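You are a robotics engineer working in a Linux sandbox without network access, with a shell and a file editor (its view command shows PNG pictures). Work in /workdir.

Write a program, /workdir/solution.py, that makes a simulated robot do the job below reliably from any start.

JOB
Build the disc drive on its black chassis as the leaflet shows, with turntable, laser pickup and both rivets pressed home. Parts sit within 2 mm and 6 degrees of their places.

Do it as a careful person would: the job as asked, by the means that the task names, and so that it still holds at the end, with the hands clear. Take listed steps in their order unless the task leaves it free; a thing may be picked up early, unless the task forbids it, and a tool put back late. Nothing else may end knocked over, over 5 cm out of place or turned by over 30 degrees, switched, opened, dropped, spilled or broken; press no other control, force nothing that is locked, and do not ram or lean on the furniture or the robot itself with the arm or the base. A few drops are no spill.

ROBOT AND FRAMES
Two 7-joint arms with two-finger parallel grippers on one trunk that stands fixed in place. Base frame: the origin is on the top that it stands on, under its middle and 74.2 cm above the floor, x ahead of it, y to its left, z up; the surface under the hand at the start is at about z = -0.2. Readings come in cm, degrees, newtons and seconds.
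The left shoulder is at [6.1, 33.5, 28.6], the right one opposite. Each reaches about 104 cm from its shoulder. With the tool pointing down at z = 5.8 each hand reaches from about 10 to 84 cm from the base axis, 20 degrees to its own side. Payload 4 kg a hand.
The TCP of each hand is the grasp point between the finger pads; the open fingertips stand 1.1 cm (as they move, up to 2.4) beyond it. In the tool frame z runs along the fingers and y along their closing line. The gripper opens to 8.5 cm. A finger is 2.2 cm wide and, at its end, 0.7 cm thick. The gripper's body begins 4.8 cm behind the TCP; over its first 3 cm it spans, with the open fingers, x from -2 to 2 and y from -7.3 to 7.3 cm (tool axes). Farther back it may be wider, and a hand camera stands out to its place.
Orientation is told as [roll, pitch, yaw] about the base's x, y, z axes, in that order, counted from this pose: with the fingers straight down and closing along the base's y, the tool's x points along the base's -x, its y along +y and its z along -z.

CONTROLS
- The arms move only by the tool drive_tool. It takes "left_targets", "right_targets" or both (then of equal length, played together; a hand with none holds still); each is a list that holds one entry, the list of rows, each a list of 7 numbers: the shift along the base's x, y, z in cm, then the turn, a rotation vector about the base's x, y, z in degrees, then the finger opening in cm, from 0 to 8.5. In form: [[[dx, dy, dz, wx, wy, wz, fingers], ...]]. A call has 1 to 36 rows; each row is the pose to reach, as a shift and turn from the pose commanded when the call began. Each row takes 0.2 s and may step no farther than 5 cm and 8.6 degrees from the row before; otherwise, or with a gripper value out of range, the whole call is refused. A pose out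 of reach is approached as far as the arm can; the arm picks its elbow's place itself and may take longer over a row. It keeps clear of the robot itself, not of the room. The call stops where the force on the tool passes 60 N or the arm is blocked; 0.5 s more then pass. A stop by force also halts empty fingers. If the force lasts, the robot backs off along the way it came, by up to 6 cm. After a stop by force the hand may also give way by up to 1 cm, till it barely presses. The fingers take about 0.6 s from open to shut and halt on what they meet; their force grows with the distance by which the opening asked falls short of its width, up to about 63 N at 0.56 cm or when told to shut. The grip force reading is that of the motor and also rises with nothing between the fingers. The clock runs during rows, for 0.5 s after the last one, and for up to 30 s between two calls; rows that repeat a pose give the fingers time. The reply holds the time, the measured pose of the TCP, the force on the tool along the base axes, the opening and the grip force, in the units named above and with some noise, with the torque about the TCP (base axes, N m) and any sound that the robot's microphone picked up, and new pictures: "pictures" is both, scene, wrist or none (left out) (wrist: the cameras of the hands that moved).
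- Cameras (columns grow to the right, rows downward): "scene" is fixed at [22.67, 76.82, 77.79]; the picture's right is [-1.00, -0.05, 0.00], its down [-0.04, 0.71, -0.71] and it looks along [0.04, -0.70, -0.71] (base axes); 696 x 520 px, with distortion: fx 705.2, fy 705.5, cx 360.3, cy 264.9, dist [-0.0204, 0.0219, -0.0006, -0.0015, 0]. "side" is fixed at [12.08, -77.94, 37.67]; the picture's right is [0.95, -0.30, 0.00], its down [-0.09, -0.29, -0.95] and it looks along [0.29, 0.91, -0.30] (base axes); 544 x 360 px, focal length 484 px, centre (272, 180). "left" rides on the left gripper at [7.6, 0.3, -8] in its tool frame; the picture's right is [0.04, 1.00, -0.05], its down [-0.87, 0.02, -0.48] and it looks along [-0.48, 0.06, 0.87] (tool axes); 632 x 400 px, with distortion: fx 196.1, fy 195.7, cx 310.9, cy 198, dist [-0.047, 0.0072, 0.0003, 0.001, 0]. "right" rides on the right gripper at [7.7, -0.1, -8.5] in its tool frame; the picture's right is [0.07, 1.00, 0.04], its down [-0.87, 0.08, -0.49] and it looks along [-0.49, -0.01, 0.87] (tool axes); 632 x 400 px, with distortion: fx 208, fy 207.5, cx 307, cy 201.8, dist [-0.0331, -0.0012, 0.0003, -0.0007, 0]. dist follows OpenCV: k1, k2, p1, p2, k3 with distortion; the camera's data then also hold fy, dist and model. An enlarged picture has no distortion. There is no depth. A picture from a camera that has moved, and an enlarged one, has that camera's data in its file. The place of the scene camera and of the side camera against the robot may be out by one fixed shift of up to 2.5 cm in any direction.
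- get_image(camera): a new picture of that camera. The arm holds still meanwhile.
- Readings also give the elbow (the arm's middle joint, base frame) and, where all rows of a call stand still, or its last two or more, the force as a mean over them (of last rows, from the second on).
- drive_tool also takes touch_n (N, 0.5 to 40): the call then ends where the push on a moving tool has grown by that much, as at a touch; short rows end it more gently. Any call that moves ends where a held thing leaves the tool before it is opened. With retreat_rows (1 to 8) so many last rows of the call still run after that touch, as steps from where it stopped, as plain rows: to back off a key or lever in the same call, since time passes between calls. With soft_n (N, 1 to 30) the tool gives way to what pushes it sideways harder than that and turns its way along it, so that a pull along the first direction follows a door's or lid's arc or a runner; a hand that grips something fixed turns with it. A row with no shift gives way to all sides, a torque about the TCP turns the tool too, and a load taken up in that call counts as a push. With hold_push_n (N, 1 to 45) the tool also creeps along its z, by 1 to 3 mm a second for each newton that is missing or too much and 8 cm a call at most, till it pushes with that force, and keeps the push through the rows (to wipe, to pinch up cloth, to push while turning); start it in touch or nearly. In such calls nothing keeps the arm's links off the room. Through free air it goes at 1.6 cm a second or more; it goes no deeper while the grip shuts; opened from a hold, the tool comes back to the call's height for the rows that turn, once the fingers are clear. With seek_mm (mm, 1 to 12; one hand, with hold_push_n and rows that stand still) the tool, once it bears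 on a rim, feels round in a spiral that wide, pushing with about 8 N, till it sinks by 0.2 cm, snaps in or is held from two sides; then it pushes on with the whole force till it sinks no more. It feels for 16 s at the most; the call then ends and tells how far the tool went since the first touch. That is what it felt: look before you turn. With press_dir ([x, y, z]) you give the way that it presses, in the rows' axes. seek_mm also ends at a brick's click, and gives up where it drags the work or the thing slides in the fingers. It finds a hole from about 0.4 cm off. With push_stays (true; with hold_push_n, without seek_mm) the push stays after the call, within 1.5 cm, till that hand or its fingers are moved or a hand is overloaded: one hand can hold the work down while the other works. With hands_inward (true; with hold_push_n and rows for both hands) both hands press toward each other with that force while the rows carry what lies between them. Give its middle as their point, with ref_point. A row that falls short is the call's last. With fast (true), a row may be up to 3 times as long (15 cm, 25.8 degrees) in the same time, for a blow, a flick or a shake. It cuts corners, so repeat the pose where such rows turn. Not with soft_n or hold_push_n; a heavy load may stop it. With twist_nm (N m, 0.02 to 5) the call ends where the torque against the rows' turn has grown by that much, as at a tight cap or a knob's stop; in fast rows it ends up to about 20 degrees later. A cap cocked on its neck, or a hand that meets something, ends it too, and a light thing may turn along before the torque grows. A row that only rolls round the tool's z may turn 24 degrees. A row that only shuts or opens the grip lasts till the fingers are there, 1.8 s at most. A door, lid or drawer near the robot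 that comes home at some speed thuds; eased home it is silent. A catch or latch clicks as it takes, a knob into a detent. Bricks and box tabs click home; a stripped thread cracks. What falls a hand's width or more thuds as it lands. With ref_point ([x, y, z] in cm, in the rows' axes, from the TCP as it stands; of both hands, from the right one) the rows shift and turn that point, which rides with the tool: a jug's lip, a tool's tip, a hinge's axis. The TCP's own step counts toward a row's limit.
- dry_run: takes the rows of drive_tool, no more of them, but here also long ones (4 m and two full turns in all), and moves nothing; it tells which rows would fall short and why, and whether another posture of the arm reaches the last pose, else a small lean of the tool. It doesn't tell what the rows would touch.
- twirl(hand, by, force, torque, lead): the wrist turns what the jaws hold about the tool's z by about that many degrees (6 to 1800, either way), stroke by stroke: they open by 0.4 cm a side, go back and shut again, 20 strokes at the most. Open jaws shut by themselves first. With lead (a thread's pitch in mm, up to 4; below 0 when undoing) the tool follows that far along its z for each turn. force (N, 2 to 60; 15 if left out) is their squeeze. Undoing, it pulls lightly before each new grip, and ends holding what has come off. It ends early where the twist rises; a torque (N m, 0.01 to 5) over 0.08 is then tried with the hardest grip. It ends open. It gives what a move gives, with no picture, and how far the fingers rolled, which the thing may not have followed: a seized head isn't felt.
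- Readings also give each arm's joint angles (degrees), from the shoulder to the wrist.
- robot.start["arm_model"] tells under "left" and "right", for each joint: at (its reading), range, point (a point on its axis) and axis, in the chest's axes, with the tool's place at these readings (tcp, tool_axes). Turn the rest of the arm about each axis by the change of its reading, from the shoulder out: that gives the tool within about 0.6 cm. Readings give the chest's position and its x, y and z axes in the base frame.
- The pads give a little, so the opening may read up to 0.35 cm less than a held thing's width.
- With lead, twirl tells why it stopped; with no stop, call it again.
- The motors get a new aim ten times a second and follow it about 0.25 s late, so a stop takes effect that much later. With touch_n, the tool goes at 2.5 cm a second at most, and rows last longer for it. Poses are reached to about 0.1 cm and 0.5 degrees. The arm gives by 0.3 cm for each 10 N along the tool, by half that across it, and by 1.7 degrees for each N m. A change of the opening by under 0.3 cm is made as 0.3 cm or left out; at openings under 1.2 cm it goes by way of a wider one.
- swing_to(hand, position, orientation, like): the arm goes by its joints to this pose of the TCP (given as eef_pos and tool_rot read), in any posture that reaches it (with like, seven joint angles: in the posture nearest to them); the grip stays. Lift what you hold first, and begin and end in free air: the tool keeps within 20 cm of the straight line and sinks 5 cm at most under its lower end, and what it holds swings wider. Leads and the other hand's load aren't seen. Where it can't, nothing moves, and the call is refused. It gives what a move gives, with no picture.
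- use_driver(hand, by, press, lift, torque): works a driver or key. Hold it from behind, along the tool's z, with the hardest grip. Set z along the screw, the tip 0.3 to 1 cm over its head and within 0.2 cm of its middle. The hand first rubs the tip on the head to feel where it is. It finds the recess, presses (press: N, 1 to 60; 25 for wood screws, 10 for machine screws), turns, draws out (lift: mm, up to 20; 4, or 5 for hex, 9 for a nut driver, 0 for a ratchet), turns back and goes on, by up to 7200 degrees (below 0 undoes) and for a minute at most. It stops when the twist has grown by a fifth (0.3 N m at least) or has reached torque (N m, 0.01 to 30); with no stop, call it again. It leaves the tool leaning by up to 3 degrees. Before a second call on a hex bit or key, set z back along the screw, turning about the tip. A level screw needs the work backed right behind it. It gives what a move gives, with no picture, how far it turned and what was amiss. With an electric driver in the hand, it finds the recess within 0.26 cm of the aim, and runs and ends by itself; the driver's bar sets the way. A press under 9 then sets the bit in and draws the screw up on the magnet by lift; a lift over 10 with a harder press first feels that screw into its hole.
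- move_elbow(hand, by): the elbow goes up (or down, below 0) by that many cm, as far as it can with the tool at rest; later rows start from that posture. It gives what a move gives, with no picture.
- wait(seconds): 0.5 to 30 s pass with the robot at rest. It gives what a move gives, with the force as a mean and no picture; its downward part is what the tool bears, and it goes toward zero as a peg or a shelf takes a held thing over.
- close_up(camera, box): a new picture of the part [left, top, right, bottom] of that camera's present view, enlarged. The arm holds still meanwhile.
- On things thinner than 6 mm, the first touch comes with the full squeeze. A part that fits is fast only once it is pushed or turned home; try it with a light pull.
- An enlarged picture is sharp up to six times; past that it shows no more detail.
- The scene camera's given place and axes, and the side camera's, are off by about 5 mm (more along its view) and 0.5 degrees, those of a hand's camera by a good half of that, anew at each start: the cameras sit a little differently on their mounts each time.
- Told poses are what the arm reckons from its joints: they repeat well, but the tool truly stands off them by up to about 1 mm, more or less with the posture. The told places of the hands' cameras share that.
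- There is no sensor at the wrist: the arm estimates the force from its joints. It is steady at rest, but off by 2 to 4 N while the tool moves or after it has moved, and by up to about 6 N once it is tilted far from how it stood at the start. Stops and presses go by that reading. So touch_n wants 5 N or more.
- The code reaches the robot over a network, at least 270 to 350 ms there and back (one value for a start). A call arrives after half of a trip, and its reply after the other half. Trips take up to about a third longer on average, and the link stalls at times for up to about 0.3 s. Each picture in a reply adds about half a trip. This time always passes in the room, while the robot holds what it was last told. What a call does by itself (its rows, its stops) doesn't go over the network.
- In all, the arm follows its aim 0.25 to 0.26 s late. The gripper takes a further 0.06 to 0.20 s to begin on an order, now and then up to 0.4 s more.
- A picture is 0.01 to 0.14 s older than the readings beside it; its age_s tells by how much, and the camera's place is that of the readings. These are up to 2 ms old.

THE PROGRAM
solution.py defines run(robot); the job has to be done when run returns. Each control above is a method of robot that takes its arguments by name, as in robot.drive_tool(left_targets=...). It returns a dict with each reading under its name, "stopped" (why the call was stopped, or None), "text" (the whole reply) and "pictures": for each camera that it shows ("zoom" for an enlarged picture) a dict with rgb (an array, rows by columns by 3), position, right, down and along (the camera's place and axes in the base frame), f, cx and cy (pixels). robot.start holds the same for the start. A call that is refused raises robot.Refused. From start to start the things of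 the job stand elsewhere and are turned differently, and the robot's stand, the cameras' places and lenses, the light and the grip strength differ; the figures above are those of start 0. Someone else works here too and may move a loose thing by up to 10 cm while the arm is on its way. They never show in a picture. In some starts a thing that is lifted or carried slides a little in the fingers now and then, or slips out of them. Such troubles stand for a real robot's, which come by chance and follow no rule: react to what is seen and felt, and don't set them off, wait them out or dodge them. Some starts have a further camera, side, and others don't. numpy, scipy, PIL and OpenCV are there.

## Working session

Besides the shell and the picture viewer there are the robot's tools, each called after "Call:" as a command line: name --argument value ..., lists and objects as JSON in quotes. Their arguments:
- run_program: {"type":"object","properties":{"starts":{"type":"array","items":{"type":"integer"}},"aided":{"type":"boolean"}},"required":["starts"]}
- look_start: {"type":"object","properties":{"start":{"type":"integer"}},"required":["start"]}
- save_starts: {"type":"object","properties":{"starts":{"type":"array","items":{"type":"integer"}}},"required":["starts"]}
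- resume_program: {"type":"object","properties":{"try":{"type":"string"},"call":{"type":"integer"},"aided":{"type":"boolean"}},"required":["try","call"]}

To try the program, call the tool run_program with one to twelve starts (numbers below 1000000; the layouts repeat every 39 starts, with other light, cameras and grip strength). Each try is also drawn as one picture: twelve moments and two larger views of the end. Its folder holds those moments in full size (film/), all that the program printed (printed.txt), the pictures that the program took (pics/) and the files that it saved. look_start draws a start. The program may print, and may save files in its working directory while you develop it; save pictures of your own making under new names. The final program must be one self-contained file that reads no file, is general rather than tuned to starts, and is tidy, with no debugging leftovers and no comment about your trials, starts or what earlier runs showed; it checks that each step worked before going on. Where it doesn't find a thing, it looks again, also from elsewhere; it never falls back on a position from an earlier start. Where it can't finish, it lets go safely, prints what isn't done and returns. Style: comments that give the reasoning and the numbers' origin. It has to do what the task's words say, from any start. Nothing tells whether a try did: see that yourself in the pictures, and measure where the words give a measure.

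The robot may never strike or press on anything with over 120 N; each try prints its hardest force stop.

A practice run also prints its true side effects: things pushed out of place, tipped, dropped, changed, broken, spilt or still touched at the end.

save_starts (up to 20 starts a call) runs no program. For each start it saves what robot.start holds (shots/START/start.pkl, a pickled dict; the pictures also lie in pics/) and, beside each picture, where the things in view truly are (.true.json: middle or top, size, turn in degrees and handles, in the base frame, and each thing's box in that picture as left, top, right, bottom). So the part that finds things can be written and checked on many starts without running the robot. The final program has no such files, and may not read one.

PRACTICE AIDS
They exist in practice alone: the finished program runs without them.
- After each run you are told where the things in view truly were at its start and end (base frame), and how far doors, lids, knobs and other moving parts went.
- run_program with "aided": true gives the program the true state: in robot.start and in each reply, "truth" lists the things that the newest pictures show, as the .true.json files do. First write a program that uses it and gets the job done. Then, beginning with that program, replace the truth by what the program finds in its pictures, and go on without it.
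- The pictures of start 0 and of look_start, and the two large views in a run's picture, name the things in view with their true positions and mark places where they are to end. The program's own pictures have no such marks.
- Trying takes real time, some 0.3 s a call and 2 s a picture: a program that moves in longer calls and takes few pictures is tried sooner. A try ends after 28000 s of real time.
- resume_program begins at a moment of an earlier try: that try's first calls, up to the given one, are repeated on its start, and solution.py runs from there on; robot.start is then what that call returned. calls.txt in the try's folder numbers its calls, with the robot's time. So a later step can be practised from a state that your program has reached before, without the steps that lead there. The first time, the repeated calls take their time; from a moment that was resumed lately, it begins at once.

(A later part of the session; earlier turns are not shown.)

```bash
cd /workdir && cat dev/src/80_plan.py dev/src/40_arm.py
```

```text
# ------------------------------------------------------------------------------------------------
# Choosing a grip. Costs are on one rough scale, on which leaning the tool by 30 degrees costs 1.
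# ------------------------------------------------------------------------------------------------

# Where a part may be let go: its poses and their costs, how far above them it may be released, from
# what height it is lowered, and how far the tool, and its camera's line of sight, may lean for that.
Goals = collections.namedtuple('Goals', 'poses costs lifts hover leans')
# Where the tool takes or leaves a part, and how far the fingers may open there.
Stance = collections.namedtuple('Stance', 'pose opening lift')
Plan = collections.namedtuple('Plan', 'cost arm width pick place')
FLATTEST = 81, 90   # at these leans of the tool and of the line of sight, wrist and camera come down to the top
LIFT = 2.5          # how far a part is raised before it is carried off


def alike(body):
    """The poses in which a body looks as it does; a round one by steps, from that with a level y axis."""
    shape, middle = body.shape, shift(body.size * np.mean(body.shape.bounds, 0))
    turns = [np.eye(4)] + [middle @ turn(180 * (Y if shape.round else Z)) @ inv(middle)] * shape.twofold
    if shape.round:
        turns = [turn((heading(body.pose[2, :2]) + spin) * Z) @ T for T in turns for spin in range(0, 360, 15)]
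    return body.pose @ np.array(turns)


def seat_goals(part, seat):
    """A part that is half way onto its pin drops, or can be pressed, the rest of the way.
    A low camera takes an error of height for one of place, so only a rivet, which can't be stood up
    first, is put in by a hand that leans far."""
    poses, entry = alike(seat), seat.size * part.entry
    if part.shape is RIVET:     # it hovers high enough for its hole to show
        return Goals(poses, np.zeros(len(poses)), entry * 0.14 * np.arange(5), entry + 1.5, FLATTEST)
    return Goals(poses, np.zeros(len(poses)), entry * 0.14 * np.arange(4), entry + 1, (32, 46))


def awkwardness(room, body):
    """What it would cost the arms to come at a resting body, leaning by up to 25 degrees toward its top."""
    tool = shift(body.middle + 4 * Z) @ turn((heading(body.axis) + 180) * Z) @ DOWN
    tool = moved(tool, turned=swing(Z, Z + 0.47 * body.axis))[None]
    return sum(min(posture_costs(arm, tool)[0], 5) + 5 * (room.clearances(hand_balls(0, arm.mount), tool).min() < 0)
               for arm in room.arms)


def resting_tilts(shape):
    """The tilts at which a part may be set down, with their costs. It should come out nearer to upright.
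    But a rivet can't stand on its point, and a damper falls on its side from a tilt of over 47."""
    if shape is RIVET:
        return {tilt: ((abs(tilt) - 90) / 20) ** 2 for tilt in (-120, -90, -60, 60, 90, 120)}
    if shape is DAMPER:
        return {tilt + end: (tilt / 16) ** 2 for tilt in (-30, 0, 30, 90) for end in (0, 180)}
    return {tilt: (tilt / 16) ** 2 for tilt in range(-150, 181, 30)}


def resting_goals(room, part, body):
    """Open spots on either half of the board, for a part that can't go to its seat in one grip."""
    poses, costs = [], []
    axes = (Y,) if part.shape.round else (X, Y)
    for side in (-1, 1):
        grid = room.things['board'].world([(side * x, y, 0) for x in range(14, 25) for y in range(-11, 8)])
        space = room.space(grid, part)
        spot = grid[np.argmax(np.minimum(space, body.radius + 6) - 0.01 * norm(grid - grid.mean(0)))]
        if space.max() < body.radius + 0.5:
            continue
        for yaw, (tilt, cost), axis in itertools.product(range(0, 360, 30), resting_tilts(part.shape).items(), axes):
            lying = body.at(turn(yaw * Z) @ turn(tilt * axis))
            poses.append(moved(lying.pose, spot - (*lying.middle[:2], lying.lowest)))
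            costs.append(cost + awkwardness(room, body.at(poses[-1])))
    return Goals(np.reshape(poses, (-1, 4, 4)), np.array(costs), (0, 0.3, 0.7), 1.7, FLATTEST)


def grips(hold, size, pitch):
    """Tool poses in a part's frame that take a hold, pitched about the closing line: (cost, pose).
    The less of the hold's length lies well on the pads, the more it costs."""
    frame = moved(hold.frame, (size - 1) * hold.frame[:3, 3]) @ turn(pitch * Y) @ DOWN
    line = np.outer(np.linspace(-0.48, 0.48, 25) * size * hold.length, hold.frame[:3, 2] @ frame[:3, :3])
    found = []
    for aside, depth in itertools.product(np.linspace(-0.84, 0.84, 9), np.arange(0.1, 1.35, 0.1)):
        contact = size * hold.length * np.mean((abs(line[:, 0] + aside) < PAD_WIDTH / 2 - 0.08) & (line[:, 2] < depth - 0.12))
        if contact > 0.28:
            found.append((hold.cost + 2 / contact + abs(aside) + 0.1 / depth,
                          frame @ shift((-aside, 0, depth - fingertip(size * hold.width)))))
    return found


def posture_costs(arm, tools, leans=FLATTEST):
    """The cost of a leaning tool, of a camera that looks at the fingertips more flatly than the 37 degrees
    of an upright one, and of nearing a joint's stop; at each pose and on the way up from it."""
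    lean = angle(tools[:, :3, 2], -Z)
    glance = angle(tools[:, :3, :3] @ (fingertip(0) * Z - arm.mount[:3, 3]), -Z)
    slack = np.minimum(arm.slack(tools), arm.slack(shift(6 * Z) @ tools))
    costs = (lean / 30) ** 2 + (np.maximum(glance - 37, 0) / 25) ** 2 + 0.2 * np.maximum(15 - slack, 0)
    return np.where((lean < leans[0]) & (glance < leans[1]) & (slack > 2), costs, np.inf)


def stances(room, arm, part, width, tools, costs, lifts=(0,)):
    """Adds the cost of a tight spot to that of each tool pose, and gives each its Stance. To gain
    room the fingers may open less, or stay higher."""
    shut = hand_balls(width, arm.mount)

    def tightness(todo, spare, lift):
        balls = np.r_[hand_balls(width + spare, arm.mount), shut[shut[:, 2] > fingertip(width) - 0.5]]
        gaps = room.clearances(balls, shift(lift * Z) @ tools[todo], part, far=0.3).min(1)
        return np.where(gaps > 0.06, 60 * (0.3 - gaps) ** 2, np.inf)

    totals, chosen = np.full(len(tools), np.inf), {}
    free = np.flatnonzero(costs < np.inf)
    free = free[tightness(free, 0.5, max(lifts)) < np.inf]
    for extra, spare, lift in sorted((6 * lift + 3 * (1 - spare), spare, lift) for spare in (1, 0.5) for lift in lifts):
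        todo = free[costs[free] + extra < np.minimum(totals[free], totals.min(initial=np.inf) + 1)]
        if len(todo):
            for i, total in zip(todo, costs[todo] + extra + tightness(todo, spare, lift)):
                if total < totals[i]:
                    totals[i], chosen[i] = total, Stance(tools[i], width + spare, lift)
    return totals, chosen


def poised(tool):
    """The pose from which the fingers come down on a part: above it, and along the pads' faces."""
    closing = tool[:3, 1]
    return moved(tool, 2.2 * unit(Z - closing * closing[2]))


def plan_move(room, part, goals, whim=0.0):
    """The cheapest Plan to take a part from where it lies to one of the goals in one grip, or None.

    Grips are tried in the order of what they cost at least. whim shakes up that order after a failure.
    """
    body, choices, dice = room.things[part], [], np.random.default_rng()
    lying = alike(body)
    handicap = {arm: 1.5 * (arm is not room.arm) + 4 * arm.doubt + 3 * whim * dice.random() for arm in room.arms}
    # Few grips fit both between a lying rivet and the board and between its head and the bridge.
    pitches = range(0, 181, 6) if part.shape is RIVET else range(0 if part.shape.round else -165, 181, 15)
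    for hold, pitch in itertools.product(part.holds, pitches):
        family = grips(hold, body.size, pitch)
        for arm, flip in itertools.product(room.arms, (np.eye(4), turn(180 * Z)) if family else ()):
            picks, places = lying @ family[0][1] @ flip, goals.poses @ family[0][1] @ flip
            pairs = ((posture_costs(arm, picks) + 0.2 * arm.effort(picks) + whim * dice.random(len(picks)))[:, None]
                     + posture_costs(arm, places, goals.leans) + goals.costs + 0.4 * arm.effort(places, picks[:, None]) + handicap[arm])
            least = pairs.min(initial=np.inf)
            choices += [(least + cost, cost, pairs, arm, body.size * hold.width, grip @ flip) for cost, grip in family]
    best = Plan(np.inf, *[None] * 4)
    for least, cost, pairs, arm, width, grip in sorted(choices, key=lambda choice: choice[0]):
        if least >= best.cost - 0.7:
            break
        balls = hand_balls(width + 0.4, arm.mount)
        if (body.distance(apply(body.pose @ grip, balls[:, :3])) - balls[:, 3]).min() < 0.12:
            continue
        costs = np.where(pairs + cost < best.cost, pairs + cost, np.inf)
        totals, picks = stances(room, arm, part, width, lying @ grip, costs.min(1))
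        i = totals.argmin()
        if totals[i] >= best.cost:
            continue
        totals, places = stances(room, arm, part, width, goals.poses @ grip, costs[i] - costs[i].min() + totals[i], goals.lifts)
        j = totals.argmin()
        if totals[j] >= best.cost:
            continue
        # A way that is barred for one grip is barred for its whole family, which shares pairs.
        if room.route(arm, arm.command, poised(picks[i].pose), hand_balls(picks[i].opening, arm.mount)) is None:
            pairs[i] = np.inf
        elif room.route(arm, moved(picks[i].pose, LIFT * Z), moved(places[j].pose, goals.hover * Z),
                        np.r_[balls, skin(body.at(inv(grip)))], part) is None:
            pairs[i, j] = np.inf
        else:
            best = Plan(totals[j], arm, width, picks[i], places[j])
    return best if best.arm else None


def plan_nudge(room, part):
    """A level push that takes a hemmed-in part out into the open: (arm, opening, start, end), or None.
    The inside of one finger pushes; where there is room, the other keeps the part from rolling on."""
    body, choices = room.things[part], []
    for way, stroke in itertools.product(np.pad(circle(24), ((0, 0), (0, 1))), (2, 4, 6, 9)):
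        path = np.array([shift(far * way) for far in np.arange(0, stroke + 0.1, 0.5)])
        gaps = room.clearances(skin(body), shift(0.3 * Z) @ path, part).min(1)
        before, after = room.space(body.middle + np.outer((0, stroke), way), part) - body.radius
        if gaps.min() < min(gaps[0], 0) - 0.15 or after < min(before + 0.5, 2):
            continue
        extent = (body.world(body.shape.points) - body.middle) @ way
        openings = min(np.ptp(extent) + 0.7, WIDEST), WIDEST
        for arm, opening, aside, yaw in itertools.product(room.arms, openings, (0, -0.45, 0.45, -0.9, 0.9), (-90, 90)):
            place = np.r_[body.middle[:2], body.lowest + 0.3 + fingertip(opening)] + (extent.min() - 0.3 + opening / 2) * way
            tools = path @ shift(place) @ turn((heading(way) + yaw) * Z) @ DOWN @ shift(aside * X)
            cost = 0.2 * stroke - 2 * min(after, 3) + 2 * abs(aside) + 0.3 * opening + posture_costs(arm, tools[[0, -1]]).sum()
            choices.append((cost, arm, opening, tools))
    for cost, arm, opening, tools in sorted(choices, key=lambda choice: choice[0]):
        balls = hand_balls(opening, arm.mount)
        if (cost < np.inf and room.clearances(balls, tools, part, far=0.3).min() > 0.08
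                and room.route(arm, arm.command, poised(tools[0]), balls) is not None):
            return arm, opening, tools[0], tools[-1]
    return None


def plan_release(room, part, width, goals):
    """The best Stance in which to leave the part that the hand at work holds, or None."""
    arm = room.arm
    tools = goals.poses @ inv(arm.held.pose)
    costs = posture_costs(arm, tools) + goals.costs + arm.effort(tools)
    totals, places = stances(room, arm, part, width, tools, costs, goals.lifts)
    return places[totals.argmin()] if places else None


# ------------------------------------------------------------------------------------------------
# The hand and the arm
# ------------------------------------------------------------------------------------------------

DOWN = np.diag([-1.0, 1, -1, 1])                # the tool's axes at zero roll, pitch and yaw
UPPER_ARM, FOREARM, WRIST = 42.08, 31.44, 30.95  # between the joints of arm_model, and on to the TCP
PAD_WIDTH, PAD_THICK, WIDEST = 2.2, 0.72, 8.5
HIGH = 36.0     # a TCP height at which the fingers pass over the leaflet, the tallest thing about
SIGHT = unit(np.array([0, -0.27, 1]))           # where in a camera's view things are best looked at
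# The pale sides of the shut pads, in the tool frame. They show how the camera really sits on the hand.
PLATES = Shape(0.06).box((1.09, 1.1), (0.09, 0.565), (-1.21, 2.22)).box((1.09, 1.1), (-0.565, -0.09), (-1.21, 2.22))


class Trouble(Exception):
    """A step didn't go as planned."""


def fingertip(opening):
    """How far the tips stand beyond the TCP: they swing on 5.7 cm links, from 2.4 shut to 1.1 open."""
    return 2.4 + 5.7 * (np.sqrt(1 - (opening / 11.4 - 0.103) ** 2) - 1)


def hand_shape(opening):
    """The hand as far as it blocks its own camera's view, drawn a little large."""
    shape, gap, tip = Shape(1), opening / 2, fingertip(opening)
    for side in (-1, 1):
        for half, ys, zs in ((1.22, (-0.12, 0.7), (tip - 3.8, tip + 0.05)), (0.9, (0, 1.5), (tip - 4, tip - 0.7)),
                             (1.5, (0, 3.3), (-9, tip - 3.6)), (2.1, (-1.0, 1.5), (-8, tip - 3.75))):
            shape.box((-half, half), side * (gap + np.array(ys)), zs)
    return shape.box((-2, 2), (-4, 4), (-12, -4.8))


def hand_balls(opening, camera):
    """The hand and wrist as balls (x, y, z, radius) in the tool frame, for keeping clear of things."""
    gap, tip = opening / 2, fingertip(opening)
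    knuckle = np.array([5.5, -6.35]) + opening / WIDEST * np.array([0.7, -2.35])
    r = PAD_THICK / 2
    finger = [(x, gap + r, tip - z, r) for x in (-0.74, -0.25, 0.25, 0.74) for z in (r, 0.9, 1.5, 2.3, 3.2)]
    finger += [(x, gap + y, tip, 0) for x in (-1.1, 1.1) for y in (0, PAD_THICK)]
    finger += [(x, gap + 0.92, tip - z, 0.55) for x in (-0.3, 0.3) for z in (1.4, 2.1, 2.9)]
    finger += [(x, gap + 0.75, tip - 4.45, 0.7) for x in (-1.35, -0.45, 0.45, 1.35)]
    finger += [(x, gap / 2 + 1.05, tip / 2 - 6.1, 1.0) for x in (-1.1, 1.1)]
    finger += [(x, gap + 2.55, tip - 5.1, 0.8) for x in (-0.7, 0.7)]
    finger += [(0, gap + 1.6, tip - 4.2, 0.95), (0, *knuckle, 1.5),
               (0, *(knuckle + (gap + 2.55, tip - 5.1)) / 2, 1.5)]
    balls = [(x, side * y, z, r) for side in (-1, 1) for x, y, z, r in finger]
    balls += [(x, y, z, 3.4) for x in (-1.5, 1.5) for y in (-1.5, 1.5) for z in (-9.7, -12.5)]
    balls += [(0, 0, -7.5, 2.7), (0, 0, -15.5, 5), (0, 0, -19, 5.2), (0, 0, -24, 5.8), (0, 0, -30, 7)]
    balls += [(*apply(camera, (0, 0, -1.2)), 3.3), (5, 0, -12, 2.5), *[(5.3, y, -17, 3) for y in (-3, 0, 3)]]
    return np.array(balls)


def skin(body):
    """Some points of a body, as balls without a radius."""
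    return np.pad(body.world(body.shape.points[::8]), ((0, 0), (0, 1)))


class Arm:
    def __init__(self, robot, side):
        self.robot, self.side = robot, side
        start = robot.start
        model = start['arm_model'][side]
        self.shoulder = np.add(start['chest position'], (*model['point'][0][:2], model['point'][1][2]))
        out = turn(np.sign(self.shoulder[1]) * 45 * Z)     # parked, it points away from the work
        self.park = shift(self.shoulder * (1, 1, 0)) @ out @ shift((46, 0, HIGH)) @ turn(180 * Z) @ DOWN
        self.roll_sense = np.sign(model['axis'][6][2])    # how the last joint's reading follows the yaw
        self.snaps = 0              # how many push fits have been heard to go home
        self.note(start)
        self.command, self.readings = self.pose, 1
        self.opening = WIDEST       # as asked for; width is as measured
        self.held = None            # the body in the fingers, in the tool frame
        self.lens = start['pictures'].get(side) or robot.get_image(camera=side)['pictures'][side]
        self.told_mount = inv(self.pose) @ camera_pose(self.lens)
        self.mount = self.told_mount
        self.gains = np.ones(3)     # the camera's white balance
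        self.doubt = 0              # grows if its told poses disagree, or it falls short of its goals

    def note(self, reply):
        self.reply = reply
        self.snaps += 'snap' in str(reply.get('heard'))
        self.pose = shift(reply[self.side + '_eef_pos'])
        self.pose[:3, :3] = Rotation.from_euler('xyz', reply[self.side + '_tool_rot'], degrees=True).as_matrix()
        self.pose = self.pose @ DOWN
        self.width = reply[self.side + '_width']
        self.grip = reply[self.side + '_gripper_force']
        self.force = np.array(reply[self.side + '_force'])
        self.joints = np.array(reply[self.side + '_joint angles'])
        self.elbow = np.array(reply[self.side + '_elbow'])

    @property
    def holding(self):
        return self.grip > 0.8 and self.width > 0.3

    @property
    def load(self):
        """The held body in the base frame."""
        return self.held.at(self.pose @ self.held.pose)

    def near(self, pose, cm, degrees):
        miss = change(self.pose, pose)
        return norm(miss[:3]) < cm and norm(miss[3:]) < degrees

    # Reach

    def wrist(self, poses):
        return poses[..., :3, 3] - WRIST * poses[..., :3, 2]

    def high_elbow(self, poses):
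        """Where the elbow is for these tool poses when it stands as high as it can."""
        out = self.wrist(poses) - self.shoulder
        far, along = norm(out)[..., None], unit(out)
        ahead = (UPPER_ARM ** 2 - FOREARM ** 2 + far ** 2) / (2 * far)
        rise = np.sqrt(np.maximum(UPPER_ARM ** 2 - ahead ** 2, 0))
        return self.shoulder + ahead * along + rise * unit(Z - along * along[..., 2:])

    def slack(self, poses):
        """By how many degrees the joints stay inside their ranges at these poses, with a high elbow.

        The wrist is also kept from lying straight or bending backward, and the upper arm from standing
        upright: there the joints may flip over into a posture that has its stops in the way.
        """
        wrist, elbow, pointing = self.wrist(poses), self.high_elbow(poses), poses[..., :3, 2]
        out, forearm = wrist - self.shoulder, unit(wrist - elbow)
        bend = np.degrees(np.arccos(np.clip((norm(out) ** 2 - UPPER_ARM ** 2 - FOREARM ** 2)
                                            / (2 * UPPER_ARM * FOREARM), -1, 1)))
        hinge = np.cross(forearm, pointing)
        pitch = angle(forearm, pointing)
        return np.min([145 - bend, (bend - 8) / 3, 117 - pitch, pitch - 16,
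                       (120 - angle(hinge, np.cross(Z, out))) / 2,
                       (168 - angle(hinge, -poses[..., :3, 1])) / 2,
                       86 - angle(elbow - self.shoulder, out * (1, 1, 0)),
                       norm(out[..., :2]) - 15], axis=0)

    def coordinates(self, poses):
        """Tool poses as distance and bearing from the shoulder, height, lean and yaw. The yaw counts on
        from the middle of the last joint's range. So an even change from one such set to another goes
        round the arm's base, and never through that joint's stop."""
        R, out = poses @ DOWN, poses[..., :2, 3] - self.shoulder[:2]
        middle = heading(self.wrist(poses) - self.shoulder) + 180
        lean = swing(Z, R[..., :3, 2])
        yaw = np.degrees(np.arctan2(R[..., 1, 0] - R[..., 0, 1], R[..., 0, 0] + R[..., 1, 1]))
        return np.stack([norm(out), heading(out), R[..., 2, 3], lean[..., 0], lean[..., 1], middle + wrap(yaw - middle)], -1)

    def pose_at(self, c):
        position = self.shoulder * (1, 1, 0) + apply(turn(c[1] * Z), (c[0], 0, c[2]))
        return shift(position) @ turn((c[3], c[4], 0)) @ turn(c[5] * Z) @ DOWN

    def effort(self, goal, start=None):
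        """Roughly the seconds that a move takes; a degree of bearing is about a cm."""
        d = self.coordinates(goal) - self.coordinates(self.pose if start is None else start)
        return norm(d[..., :3]) / 25 + (norm(d[..., 3:5]) + abs(d[..., 5])) / 60

    def steps(self, corners, cm, degrees):
        """Poses from one set of coordinates to the next, no farther apart than cm and degrees."""
        poses = []
        for a, b in zip(corners, corners[1:]):
            d = b - a
            length = norm(d[:3] * (1, np.radians(max(a[0], b[0])), 1))
            n = int(max(length / cm, (norm(d[3:5]) + abs(d[5])) / degrees)) + 1
            poses += [self.pose_at(a + d * (i + 1) / n) for i in range(n)]
        return np.array(poses)

    # Controls

    def drive(self, poses, **options):
        """Runs through these poses; tells why it stopped early, if it did.

        Rows count from the commanded pose, which isn't told. Each move ends some 0.05 cm off it, so it is
        followed by a running mean of the readings, and taken from them afresh after a stop.
        """
        for first in range(0, len(poses), 36):
            batch = poses[first:first + 36]
            rows = [[*map(float, change(self.command, pose)), float(self.opening)] for pose in batch]
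            self.note(self.robot.drive_tool(**{self.side + '_targets': [rows]}, **options))
            sound = not self.reply['stopped'] and self.near(batch[-1], 0.3, 1.5)
            self.readings = min(self.readings + 1, 5) if sound else 1
            self.command = moved(batch[-1], *np.split(change(batch[-1], self.pose) / self.readings, 2))
            if self.reply['stopped']:
                return self.reply['stopped']
        return None

    def straight(self, pose, cm=4.0, **options):
        d = change(self.command, pose)
        n = int(max(norm(d[:3]) / cm, norm(d[3:]) / 8)) + 1
        return self.drive([moved(self.command, *np.split(d * (i + 1) / n, 2)) for i in range(n)], **options)

    def settle(self, pose, within):
        """Goes to a pose close by, and corrects till the readings show it no farther aside than this."""
        for _ in range(5):
            self.straight(pose, 0.6)
            if norm(change(self.pose, pose)[:2]) < within:
                break

    def fingers(self, opening):
        self.opening = float(np.clip(opening, 0, WIDEST))
        self.note(self.robot.drive_tool(**{self.side + '_targets': [[[0, 0, 0, 0, 0, 0, self.opening]]]}))

    def raise_elbow(self, allowed=1.3):
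        """The elbow drifts sideways as the tool turns, while slack() counts on a high one."""
        sag = self.high_elbow(self.pose)[2] - self.elbow[2]
        if sag > allowed:
            self.note(self.robot.move_elbow(hand=self.side, by=float(sag + 1)))

    def reach_out(self, radius, spin=0):
        """Takes the hand up high, to this distance from the shoulder's upright axis."""
        out = unit((self.pose[:3, 3] - self.shoulder)[:2])
        goal = np.r_[self.shoulder[:2] + radius * out, HIGH]
        self.straight(moved(self.pose, goal - self.pose[:3, 3], spin * Z))

    def unflip(self):
        """With its second joint below zero the shoulder is flipped, and soon meets a stop. It comes
        right if the elbow goes round by the side to behind the shoulder, and from there over the top."""
        for _ in range(3):
            if self.joints[1] > 0:
                break
            if self.high_elbow(self.pose)[2] - self.elbow[2] < 3:
                self.note(self.robot.move_elbow(hand=self.side, by=-4.0))
            self.reach_out(22)
            self.raise_elbow(0.2)
            self.reach_out(44)

    def limber_up(self):
        """Gets from the start posture, whose last joint is near a stop, to the kind that slack() counts on."""
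        self.straight(moved(self.pose, (HIGH - self.pose[2, 3]) * Z))
        self.reach_out(44, -0.5 * self.joints[6] * self.roll_sense)
        self.unflip()
        self.raise_elbow()

    def look(self, point, radius):
        """An enlarged picture that shows at least radius round a point."""
        told = self.pose @ self.told_mount
        zoom = close_up(self.robot, self.side, self.lens, told, point, radius)
        self.pose = camera_pose(zoom) @ inv(self.told_mount)    # told to more digits than tool_rot
        rgb = np.clip(zoom['rgb'] * self.gains, 0, 255).astype(np.uint8)
        k = min(1.0, FINE * apply(inv(told), point)[2] / zoom['f'])
        return Picture(cv2.resize(rgb, None, fx=k, fy=k, interpolation=cv2.INTER_AREA), self.pose @ self.mount, k * zoom['f'],
                       (k * zoom['cx'] - 0.5, k * zoom['cy'] - 0.5), [Body(hand_shape(self.width), self.pose)])


def camera_pose(data):
    u, _, v = np.linalg.svd(np.c_[data['right'], data['down'], data['along']])
    T = shift(data['position'])
    T[:3, :3] = u @ v
    return T


def close_up(robot, name, lens, camera, point, radius):
    """Asks a camera for the part of its view round a point, enlarged six times at most."""
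    p = apply(inv(camera), point)
    size = np.array(lens['rgb'].shape[1::-1])
    if p[2] < 0.4 * norm(p):
        raise Trouble('the %s camera faces away from what it should see' % name)
    xy = p[:2] / p[2]
    k1, k2 = lens['dist'][:2] if 'dist' in lens else (0, 0)
    middle = lens['f'] * xy * (1 + k1 * (xy @ xy) + k2 * (xy @ xy) ** 2) + (lens['cx'], lens['cy'])
    half = size / 2 * np.clip(2 * radius * lens['f'] / p[2] * np.hypot(1, xy[1]) / size[1], 1 / 6, 1)
    middle = np.clip(middle, half, size - half)
    box = [int(v) for v in np.rint(np.r_[middle - half, middle + half])]
    return robot.close_up(camera=name, box=box)['pictures']['zoom']
```

```bash
cd /workdir && cat runs/033_start201/printed.txt; cat dev/seg dev/span dev/riv; dev/seg 033_start201 'rear rivet 0' 'rear rivet 3' 190 | head -150
```

```text
Trying again: the fingers didn't get down to the rear rivet.
Trying again: the rear rivet isn't where it was.
Trying again: the fingers didn't get down to the rear rivet.
Trying again: the fingers didn't get down to the rear rivet.
Trying again: the fingers didn't get down to the rear rivet.
Trying again: the fingers didn't get down to the rear rivet.
Trying again: the fingers didn't get down to the rear rivet.
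Trying again: the fingers didn't get down to the rear rivet.
Trying again: the fingers didn't get down to the rear rivet.
Trying again: the fingers didn't get down to the rear rivet.
Trying again: the fingers didn't get down to the rear rivet.
Stopped: the rear rivet couldn't be fitted.
Not done: rear rivet, front rivet.
#!/bin/sh
# seg RUN 'from' 'to' : digest of a log section (only touch/grip moves)
/workdir/dev/lg $1 | awk -v a="^== $2" -v b="^== $3" '$0~b{p=0} $0~a{p=1} p' | grep -av '^grounded\|^chassis' | awk '/^  #/{n=$1; if(!/touch|seek|hold_push|stopped/)next} /^inspect/{printf "i(%s %s %s) ",$2,$3,$4; next} /^in hand/{printf "h(%s %s %s %s %s) ",$3,$6,$7,$8,$9$10; next} /^(plan|TROUBLE|behold|half)/{$0=$0" "n} {print}' | sed "s/ q \[[^]]*\]//; s/{'touch_n': 7} //; s/{'hold_push[^}]*}/PUSH/; s/ [0-9]*\/[0-9]*s / /; s/ drive [0-9]* / /" | cut -c1-${4:-230}
#!/bin/sh
/workdir/dev/lg $1 | awk -v a=$2 -v b=$3 '/^  #/{n=substr($1,2)+0} n>=a&&n<=b' | grep -av '^grounded' | sed "s/ q \[[^]]*\]//; s/ [0-9]*\/[0-9]*s / /; s/'press_dir[^}]*//; s/ drive / /" | cut -c1-${4:-170}
#!/bin/sh
# riv BATCH : rivet digest
for r in /workdir/runs/$1*; do echo "$(basename $r | cut -c10-): $(/workdir/dev/lg $(basename $r) | awk '/^  #/{n=$1} /^==/{d=($0~/rivet/); if(d)printf "| %s%s ",substr($2,1,1),$NF} d&&/^plan/{printf "%s%s%d/%d ",($2=="True"?"I":"S"),substr($4,1,1),$5,$6} d&&/^nudge/{printf "N "} d&&/^down/{printf "d%s ",$4} d&&/^load/{printf "F%s,%s,%s ",$2,$3,$4} d&&/^sought/{printf "seek "} d&&/^behold/{printf "b%s/%s ",$2,$7} d&&/heard/{printf "H "} d&&/^TROUBLE/{printf "T%s ",n}' | cut -c1-${2:-600})"; done
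== rear rivet 0
i(0.68 0.83 51.69) i(0.66 0.8 89.51) lies [25.14 -10.86 1.15] 87.48 0.96
plan True 23.7 left 15.48 71.91 0.36 #357
before grip 0.54 0.74 14.25 [0.02 -0.01 0.06 0.03 0.02 -0.24]
  #362 l [26.33 -12.49 3.41] [-0.1 -15.6 126.8] F [-3.2 -2 4.1] w 1.79 0 TOUCH 
TROUBLE the fingers didn't get down to the rear rivet #362
== rear rivet 1
hint rear rivet [29.32 -11.08 1.65]
scan [25.14 -10.86 0.45] (7 True) 8s [('rear rivet' [22.7 -14.9 1.1]) ('front rivet' [25.1 -10.8 1.1])]
i(0.74 0.83 63.44) i(0.72 0.83 119.66) lies [22.74 -14.86 1.16] 86.98 0.97
plan False 14.13 left 9.02 6 0 #370
before grip 0.77 0.83 72.96 [-0.11 0.05 -0.1 -0.04 -0.06 -0.33]
  #376 l [23.1 -15.14 3.17] [0.1 -9.1 143.8] F [-2 0.6 4.3] w 1.83 0.2 TOUCH 
gripped 1.3 1.29 34.1
h(0.63 [-0.07 0.03 0.01 -0.02-0.02) h(0.66 [-0.03 0.01 0.09 -1.89-2.58)   #382 l [33.43 3.13 3.26] [-0.2 -5.8 60.1] F [-1.3 -0.1 2.9] w 1.29 34.2  
i(0.7 0.87 63.2) i(0.7 0.84 116.03) lies [33.69 3.31 1.18] 85.86 0.99
plan True 19.79 right 7.86 77.89 0.18 #388
before grip 0.02 0.02 -61.28 [-1.27 -0.11 -0.02 -0.01 0 0.36]
TROUBLE the rear rivet isn't where it was #395
== rear rivet 2
scan [42.73 -42.62 0.45] (14 False) 1s []
scan [21.74 -42.18 0.45] (14 False) 1s []
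scan [22.11 -24.19 0.45] (14 False) 2s [('rear rivet' [25.3 -11.1 1.7])]
scan [43.11 -24.62 0.45] (14 False) 2s []
scan [43.48 -6.63 0.45] (14 False) 2s []
scan [22.49 -6.19 0.45] (14 False) 2s []
scan [22.86 11.81 0.45] (14 False) 2s [('front rivet' [25.2 8.3 1.1])]
i(0.66 0.86 50.78) i(0.72 0.86 120.47) lies [25.18 -10.87 1.16] 88.11 0.96
plan False 13.88 right 15.12 0 0 #417
before grip 0.71 0.91 64.87 [0 0.01 0.02 0.03 0.02 0.39]
  #422 r [26.59 -11.45 3.74] [14.9 1.9 126.4] F [0.5 -0.5 0.8] w 1.76 0.1 TOUCH 
TROUBLE the fingers didn't get down to the rear rivet #422
```

```bash
cd /workdir && cat dev/src/50_room.py dev/src/70_survey.py
```

```text
# ------------------------------------------------------------------------------------------------
# Getting about
# ------------------------------------------------------------------------------------------------

class Room:
    """What stands round the hands, and the moves that keep clear of it. One arm works at a time."""

    def __init__(self, robot):
        self.arms = Arm(robot, 'right'), Arm(robot, 'left')
        self.arm = self.arms[0]     # the one at work
        stands = Shape(5).turned([(6.5, -1), (6.5, 22)])    # the mast's foot between the arms
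        for arm in self.arms:
            x, y = arm.shoulder[:2]
            stands.turned([(5.7, -1), (5.7, 20), (9, 20), (9, 70)], (x, y))     # with the room that the robot keeps free
            stands.box((x - 5.2, x + 5.2), (y - 5.2, y + 5.2), (-1, 1.5))
        self.things = {'stands': Body(stands, np.eye(4))}    # by name; parts by their Part
        self.table = HIGH - 14      # till the top has been looked at, the hands stay well above it

    def clearances(self, balls, poses, without=None, far=2.5):
        """For each pose and each ball, how far it stays from everything, up to far."""
        centres = balls[:, :3] @ poses[:, :3, :3].transpose(0, 2, 1) + poses[:, None, :3, 3]
        gaps = centres[..., 2] - self.table - balls[:, 3]
        for name, body in self.things.items():
            near = norm(centres - body.middle) - balls[:, 3] < body.radius + far
            if name is not without and near.any():
                radii = np.broadcast_to(balls[:, 3], near.shape)[near]
                gaps[near] = np.minimum(gaps[near], body.distance(centres[near], radii + far) - radii)
        return np.minimum(gaps, far)

    def space(self, points, without):
        """How far these points lie from everything but the ground."""
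        return np.min([body.distance(points) for name, body in self.things.items() if name not in (without, 'board')], 0)

    def bulk(self, arm):
        """The balls of a hand as it is now, and as it will be once its fingers have moved."""
        return np.r_[hand_balls(arm.width, arm.mount), skin(arm.held) if arm.held else hand_balls(arm.opening, arm.mount)]

    def route(self, arm, start, goal, balls, without=None):
        """The corners of the shortest clear way between two poses, or None. It may rise at the start,
        come down at the end, and go by one pose between them at which the arm is at ease."""
        ends = np.array([start, goal])
        a, b = arm.coordinates(ends)
        end_gaps, slack = self.clearances(balls, ends, without).min(1), min(arm.slack(ends).min(), 1) - 1

        @functools.cache
        def clear(*leg):
            poses = arm.steps(np.array(leg), 1.2, 4)
            if arm.slack(poses).min() < slack:
                return False
            # The arm cuts corners at speed, so it gets 1.5 cm, except where it leaves or nears an end.
            away = norm(poses[:, None, :3, 3] - ends[:, :3, 3])
            aside = norm(poses[:, None, :2, 3] - ends[:, :2, 3])
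            wanted = np.minimum(1.5, (np.minimum(end_gaps - 0.15, 0.4) + 0.25 * aside + 0.02 * away).min(1))
            return (self.clearances(balls, poses, without, far=1.6).min(1) >= wanted).all()

        firsts, lasts = ([end + (0, 0, up, 0, 0, 0) for up in (0, 3, 7, 13, 22)] for end in (a, b))
        vias = [[np.r_[radius, c[1], z, 0, 0, c[5]]] for c in np.linspace(a, b, 5)
                for radius in (38, 47, 56) for z in (16, 26, HIGH)]
        ways = [np.array([a, first, *via, last, b]) for first, via, last in itertools.product(firsts, [[]] + vias, lasts)]
        for corners in sorted(ways, key=lambda way: norm(np.diff(way[:, :3], axis=0)).sum() + 10 * len(way)):
            if all(clear(tuple(p), tuple(q)) for p, q in zip(corners, corners[1:])):
                return corners
        return None

    def follow(self, arm, corners):
        """Drives along a route. Each corner is held for a row, and the elbow is put right after
        every 70 degrees of turning."""
        poses = []
        for leg in zip(corners, corners[1:]):
            if norm(leg[1] - leg[0]) > 0.02:
                poses += poses[-1:] + list(arm.steps(leg, 4.7, 8.1))
        while poses:
            count = next((i for i, pose in enumerate(poses) if norm(change(arm.pose, pose)[3:]) > 70), len(poses))
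            stop = arm.drive(poses[:count])
            if stop:
                raise Trouble('the %s hand stopped on its way: %s' % (arm.side, stop))
            arm.raise_elbow()
            if count == len(poses) or not arm.near(poses[count - 1], 1, 4):
                return
            poses = poses[count - 1:]

    def travel(self, arm, goal):
        if arm is not self.arm:
            self.park()
            self.arm = arm
        for _ in range(3):
            corners = self.route(arm, arm.command, goal, self.bulk(arm))
            if corners is None:
                break
            self.follow(arm, corners)
            if arm.near(goal, 0.5, 2.5):
                return
        arm.doubt += 0.5
        raise Trouble('the %s hand found no way to its goal' % arm.side)

    def park(self):
        self.travel(self.arm, self.arm.park)
        self.arm.unflip()

    def view_from(self, point, distance, arms=None, toward=None, unlike=(), spin=None):
        """Takes a hand to the handiest free pose from which its camera sees a point.

        The fingers fill the lower half of the picture, so the point is put 15 degrees above its middle.
        toward is the wanted direction of view; without it the tool points down, or else leans a little.
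        unlike lists places of the camera to keep away from; spin is the wanted turn of the last joint.
        """
        choices = []
        for arm in arms or self.arms:
            sight = arm.mount[:3, :3] @ SIGHT
            poses = []
            leans = [np.zeros(3)] + [22 * turn(a * Z)[:3, 0] for a in range(0, 360, 90)] * (toward is None)
            for lean, yaw in itertools.product(leans, range(0, 360, 30)):
                pose = turn(lean) @ turn(yaw * Z) @ DOWN
                if toward is not None:
                    pose = turn(swing(pose[:3, :3] @ sight, toward)) @ pose
                poses.append(moved(pose, point - pose[:3, :3] @ (arm.mount[:3, 3] + distance * sight)))
            poses = np.array(poses)
            arm.opening = WIDEST
            for pose in poses[(arm.slack(poses) > 5) & (self.clearances(self.bulk(arm), poses).min(1) > 1.5)]:
                eye = apply(pose, arm.mount[:3, 3])
                novelty = min([angle(eye - point, other - point) for other in unlike] + [22])
                cost = arm.effort(pose) + 4 * (arm is not self.arm) + 6 * arm.doubt + 0.12 * angle(eye - point, Z) - 0.5 * novelty
                if spin is not None:
                    c = arm.coordinates(pose)
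                    cost += 0.1 * abs(c[5] - c[1] - 180 - spin) + 0.3 * norm(c[3:5])
                choices.append((cost, arm, pose))
        for _, arm, pose in sorted(choices, key=lambda choice: choice[0])[:6]:
            if self.route(arm, arm.command, pose, self.bulk(arm)) is not None:
                return self.travel(arm, pose)
        raise Trouble('no hand can get its camera there')

    def in_view(self, point, distance):
        """Whether the camera at work has a good view of a point as it stands."""
        camera = self.arm.pose @ self.arm.mount
        p = apply(inv(camera), point)
        return (0.75 < norm(p) / distance < 1.2 and angle(camera[:3, 3] - point, Z) < 30
                and (abs(unit(p) - SIGHT)[:2] < (0.42, 0.15)).all())

    def see(self, point, radius, subject=None):
        """A picture from the hand at work that knows which things, but for its subject, block the view."""
        picture = self.arm.look(point, radius)
        picture.blockers += [body for name, body in self.things.items()
                             if name != subject and (name == 'chassis' or name in PARTS)]
        return picture

    def see_part(self, part, body):
        return self.see(body.middle, min(body.radius + 1.5, 6), part)


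# ------------------------------------------------------------------------------------------------
# Finding the parts
# ------------------------------------------------------------------------------------------------

# Middles of the pictures that cover the board and its surroundings, in the chassis's frame.
TILES = [(-27, 8), (-27, -13), (-9, -13), (-9, 8), (9, 8), (9, -13), (27, -13), (27, 8)]
MORE_TILES = [(x, y) for x in (-36, -18, 0, 18, 36) for y in (12, -3, -20)]


def convincing(found, part, picture):
    """Whether a Fit shows this part: enough of its outline is there, round the right colour.
    Grey tells little, so a grey part has to show more edges, unless its coloured mark shows."""
    if found.rim < 0.42:
        return False
    body = found.body
    picture = picture.facing(body.middle, 1.5 * body.radius, COARSE if part.shape.toothed else 15)
    _, pixels, _, outer = picture.outline(body)
    if outer.sum() < 8:
        return False
    middle = picture.project(body.middle)
    inside, outside = (picture.colour(middle + k * (pixels[outer] - middle)) for k in (0.75, 1.3))
    marked = part.mark and passes_for(picture.colour(picture.project(body.world(part.mark[1])) + 2 * circle(8)), part.mark[0])
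    return (found.score > (12 if part.colour != 'grey' else 25 if marked else 45 * np.sqrt(part.shape.radius))
            and passes_for(inside, part.colour) and (part.colour != 'white' or inside.sum() > 1.1 * outside.sum()))


def stood(body, level, eye):
    """A body slid along the line of sight from eye till it stands on this level."""
    sight = eye - body.middle
    return body.at(moved(body.pose, sight * (level - body.lowest) / sight[2]))


class Survey:
    """Keeps track of where the loose parts lie."""

    def __init__(self, room):
        self.room = room
        self.loose = list(PARTS)
        self.lost_at = {}
        self.failed_from = []       # where the camera was when an inspection last failed
        self.size = room.things['chassis'].size

    def missing(self):
        return [part for part in self.loose if part not in self.room.things]

    def behind(self, picture, pixel):
        """Where a pixel's ray first meets a known thing, and that thing's name; None for the top."""
        points = picture.on_plane(pixel, np.outer(self.room.table + np.arange(10, -0.01, -0.1), Z))
        hits = [(np.argmax(inside), name) for name, body in self.room.things.items()
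                if (inside := body.distance(points, 0.1) < 0.05).any()]
        index, name = min(hits, key=lambda hit: hit[0], default=(-1, None))
        return points[index], name

    def unclaimed(self, part, body, eye):
        """Whether a body that was seen from eye is more than a second sight of a known thing."""
        points = body.middle + 0.7 * (body.world(body.shape.points[::5]) - body.middle)
        beyond = body.middle + 4 * unit(body.middle - eye)
        for name, other in self.room.things.items():
            if name in PARTS and (name.like(part) or name in self.loose) and other.hides(beyond[None], eye):
                return False
            if name != 'board' and (other.distance(points, 0.1) < 0).mean() > 0.3:
                return False
        return True

    def scan(self, point, radius, thorough=False):
        """Looks for the missing parts within radius of a point. A thorough look allows for parts that have
        fallen, on any face and onto the assembly, and enlarges the likeliest spot for a part that is faint."""
        picture = self.room.see(point, radius + 1.5)
        per_cm = picture.pixels_per_cm(point)
        finds, hints = [], collections.defaultdict(list)

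        def look_for(parts, foot, reach, picture=picture):
            for i, part in enumerate(parts):
                if not any(part.like(other) for other in parts[:i]):
                    found = recognise(picture, part.shape, self.size, foot, reach, thorough)
                    body = stood(found.body, foot[2], picture.eye)
                    if convincing(found, part, picture):
                        finds.append((found.score, part, body))
                    elif thorough and found.rim > 0.3 and self.unclaimed(part, body, picture.eye):
                        hints[part].append((found.match, picture.on_plane(picture.project(body.middle), foot)))

        look_for([part for part in self.missing() if part.shape.radius > 4], point, radius)
        for pixel in spots(picture, 0.6 * per_cm) + spots(picture, 1.5 * per_cm):
            foot, name = self.behind(picture, pixel)
            beside = any(body.hides(foot[None], picture.eye, 0.3) for body in picture.blockers)
            if norm(foot - point) > radius or name in ('leaflet', 'stands', *self.loose) or beside and not thorough:
                continue
            colour = picture.colour(pixel + 0.45 * per_cm * circle(16))
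            look_for([part for part in self.missing() if part.shape.radius < 4
                      and (part.colour == 'grey' or passes_for(colour, part.colour))], foot, 1.2)
        for part, places in hints.items():
            foot = max(places, key=lambda place: place[0])[1]
            dbg('hint', part.name, foot)
            look_for([part], foot, 1.2, self.room.see(foot, part.shape.radius + 3))
        # A hub can pass for a small part, so the fit that explains more takes a place first.
        for _, kind, body in sorted(finds, key=lambda find: -find[0]):
            part = next((part for part in self.missing() if part.like(kind)), None)
            if part and self.unclaimed(part, body, picture.eye):
                self.room.things[part] = body

    def sweep(self, points, radius, thorough=False, wanted=PARTS):
        """Scans round one point after another till none of the wanted parts is missing."""
        for point in points:
            if not set(wanted) & set(self.missing()):
                return
            try:
                if not self.room.in_view(point, 3.2 * radius):
                    self.room.view_from(point, 3.2 * radius)
            except Trouble:
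                continue
            self.scan(point, radius, thorough)

    def on_board(self, tiles):
        return [apply(self.room.things['board'].pose, (x, y, 0)) for x, y in tiles]

    def take_stock(self):
        """Finds all loose parts afresh."""
        for part in self.loose:
            self.room.things.pop(part, None)
        way = 1 if self.room.arm.side == 'left' else -1
        self.sweep(self.on_board(TILES[::way]), 14)
        self.sweep(self.on_board(MORE_TILES[::-way]), 12, thorough=True)

    def search(self, part):
        """Finds a part that has fallen or been moved, and its neighbours: first near where it last was,
        then everywhere."""
        if part in self.lost_at:
            foot = np.r_[self.lost_at[part][:2], self.room.things['board'].pose[2, 3]]
            for radius in 7, 13:
                self.sweep([foot], radius, True, self.lost_at)
            self.sweep(foot + np.c_[6 * circle(4), [0] * 4], 8, True, self.lost_at)
        if part in self.missing():
            self.take_stock()
        if part in self.missing():
            raise Trouble('the %s is nowhere to be seen' % part.name)

    def choose(self, part, point):
        """Of two loose parts that are alike, makes the one nearer to a point this part: it may be in the way."""
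        things = self.room.things
        if part in things:
            twin = min((other for other in self.loose if other.like(part) and other in things),
                       key=lambda other: norm(things[other].middle - point))
            things[part], things[twin] = things[twin], things[part]

    def neighbours(self, part, point):
        """The other loose parts within 4 of a point, the nearest first."""
        gaps = {other: body.distance(point[None])[0] for other, body in self.room.things.items() if other in self.loose}
        return sorted((other for other in gaps if other is not part and gaps[other] < 4), key=gaps.get)

    def lose(self, part, point):
        """Forgets where a part is; and those near it, which it or the fingers may have shifted."""
        for other in [part] + self.neighbours(part, point):
            self.room.things.pop(other, None)
            self.lost_at[other] = point

    def grounded(self, pictures, body, part):
        """Sets a body on the surface that it nearly lies on, and flat if it nearly is, or if nothing
        could prop it up. Pictures tell distance and tilt least well, and this takes that doubt out."""
        room, points = self.room, body.world(body.shape.points)
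        board = room.things['board']
        over_board = np.mean(board.distance(points * (1, 1, 0) + room.table * Z) < 0.01)
        level = board.pose[2, 3] if over_board > 0.5 else room.table
        if (abs(room.things['chassis'].local(body.middle)[:2]) < (10.5, 6.5)).all():
            level += self.size * FLOOR
        propped = 0 < over_board < 0.75 or room.space(points, part).min() < 0.2
        flat = angle(body.axis, body.levelled().axis) < (13 / body.radius if propped else 15) and abs(body.lowest - level) < 0.6
        if flat:
            body = body.levelled()
        elif propped:
            level = min(level, room.table, key=lambda level: abs(level - body.lowest))
        if body.lowest > room.table and abs(body.lowest - level) > (0.25 if propped and not flat else 0.7):
            return body
        tilt = 0.02 if flat else 1
        return fit(pictures, stood(body, level, pictures[0].eye), (0.3, 0.3, 0.002, tilt, tilt, 3), 0.12).body

    def inspect(self, part):
        """Measures how a part lies, from close by and from two sides."""
        room = self.room
        if part in self.missing():
            self.search(part)
        body, pictures = room.things[part], []
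        freedom = (0.7, 0.7, 0.7, *[20 / body.radius] * 3)
        while len(pictures) < 2:
            room.view_from(body.middle, 19 + body.radius, unlike=[picture.eye for picture in pictures] or self.failed_from)
            picture = room.see(body.middle, body.radius + 2.5, part)
            if pictures:
                found = triangulate(pictures[0], picture, body, freedom)
            else:
                foot = picture.on_plane(picture.project(body.middle), body.lowest * Z)
                found = best_of([home_in([picture], body, freedom),
                                 recognise(picture, part.shape, self.size, foot, 2, part in self.lost_at)])
            pictures.append(picture)
            dbg('inspect', found.match, found.rim, found.score)
            if not (convincing(found, part, picture) if len(pictures) == 1 else found.match > 0.4):
                show(picture, found.body)
                self.failed_from = [picture.eye for picture in pictures]
                self.lose(part, body.middle)
                raise Trouble("the %s isn't where it was" % part.name)
            body = found.body
        self.failed_from = []
        room.things[part] = self.grounded(pictures, body, part)
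        return room.things[part]
```

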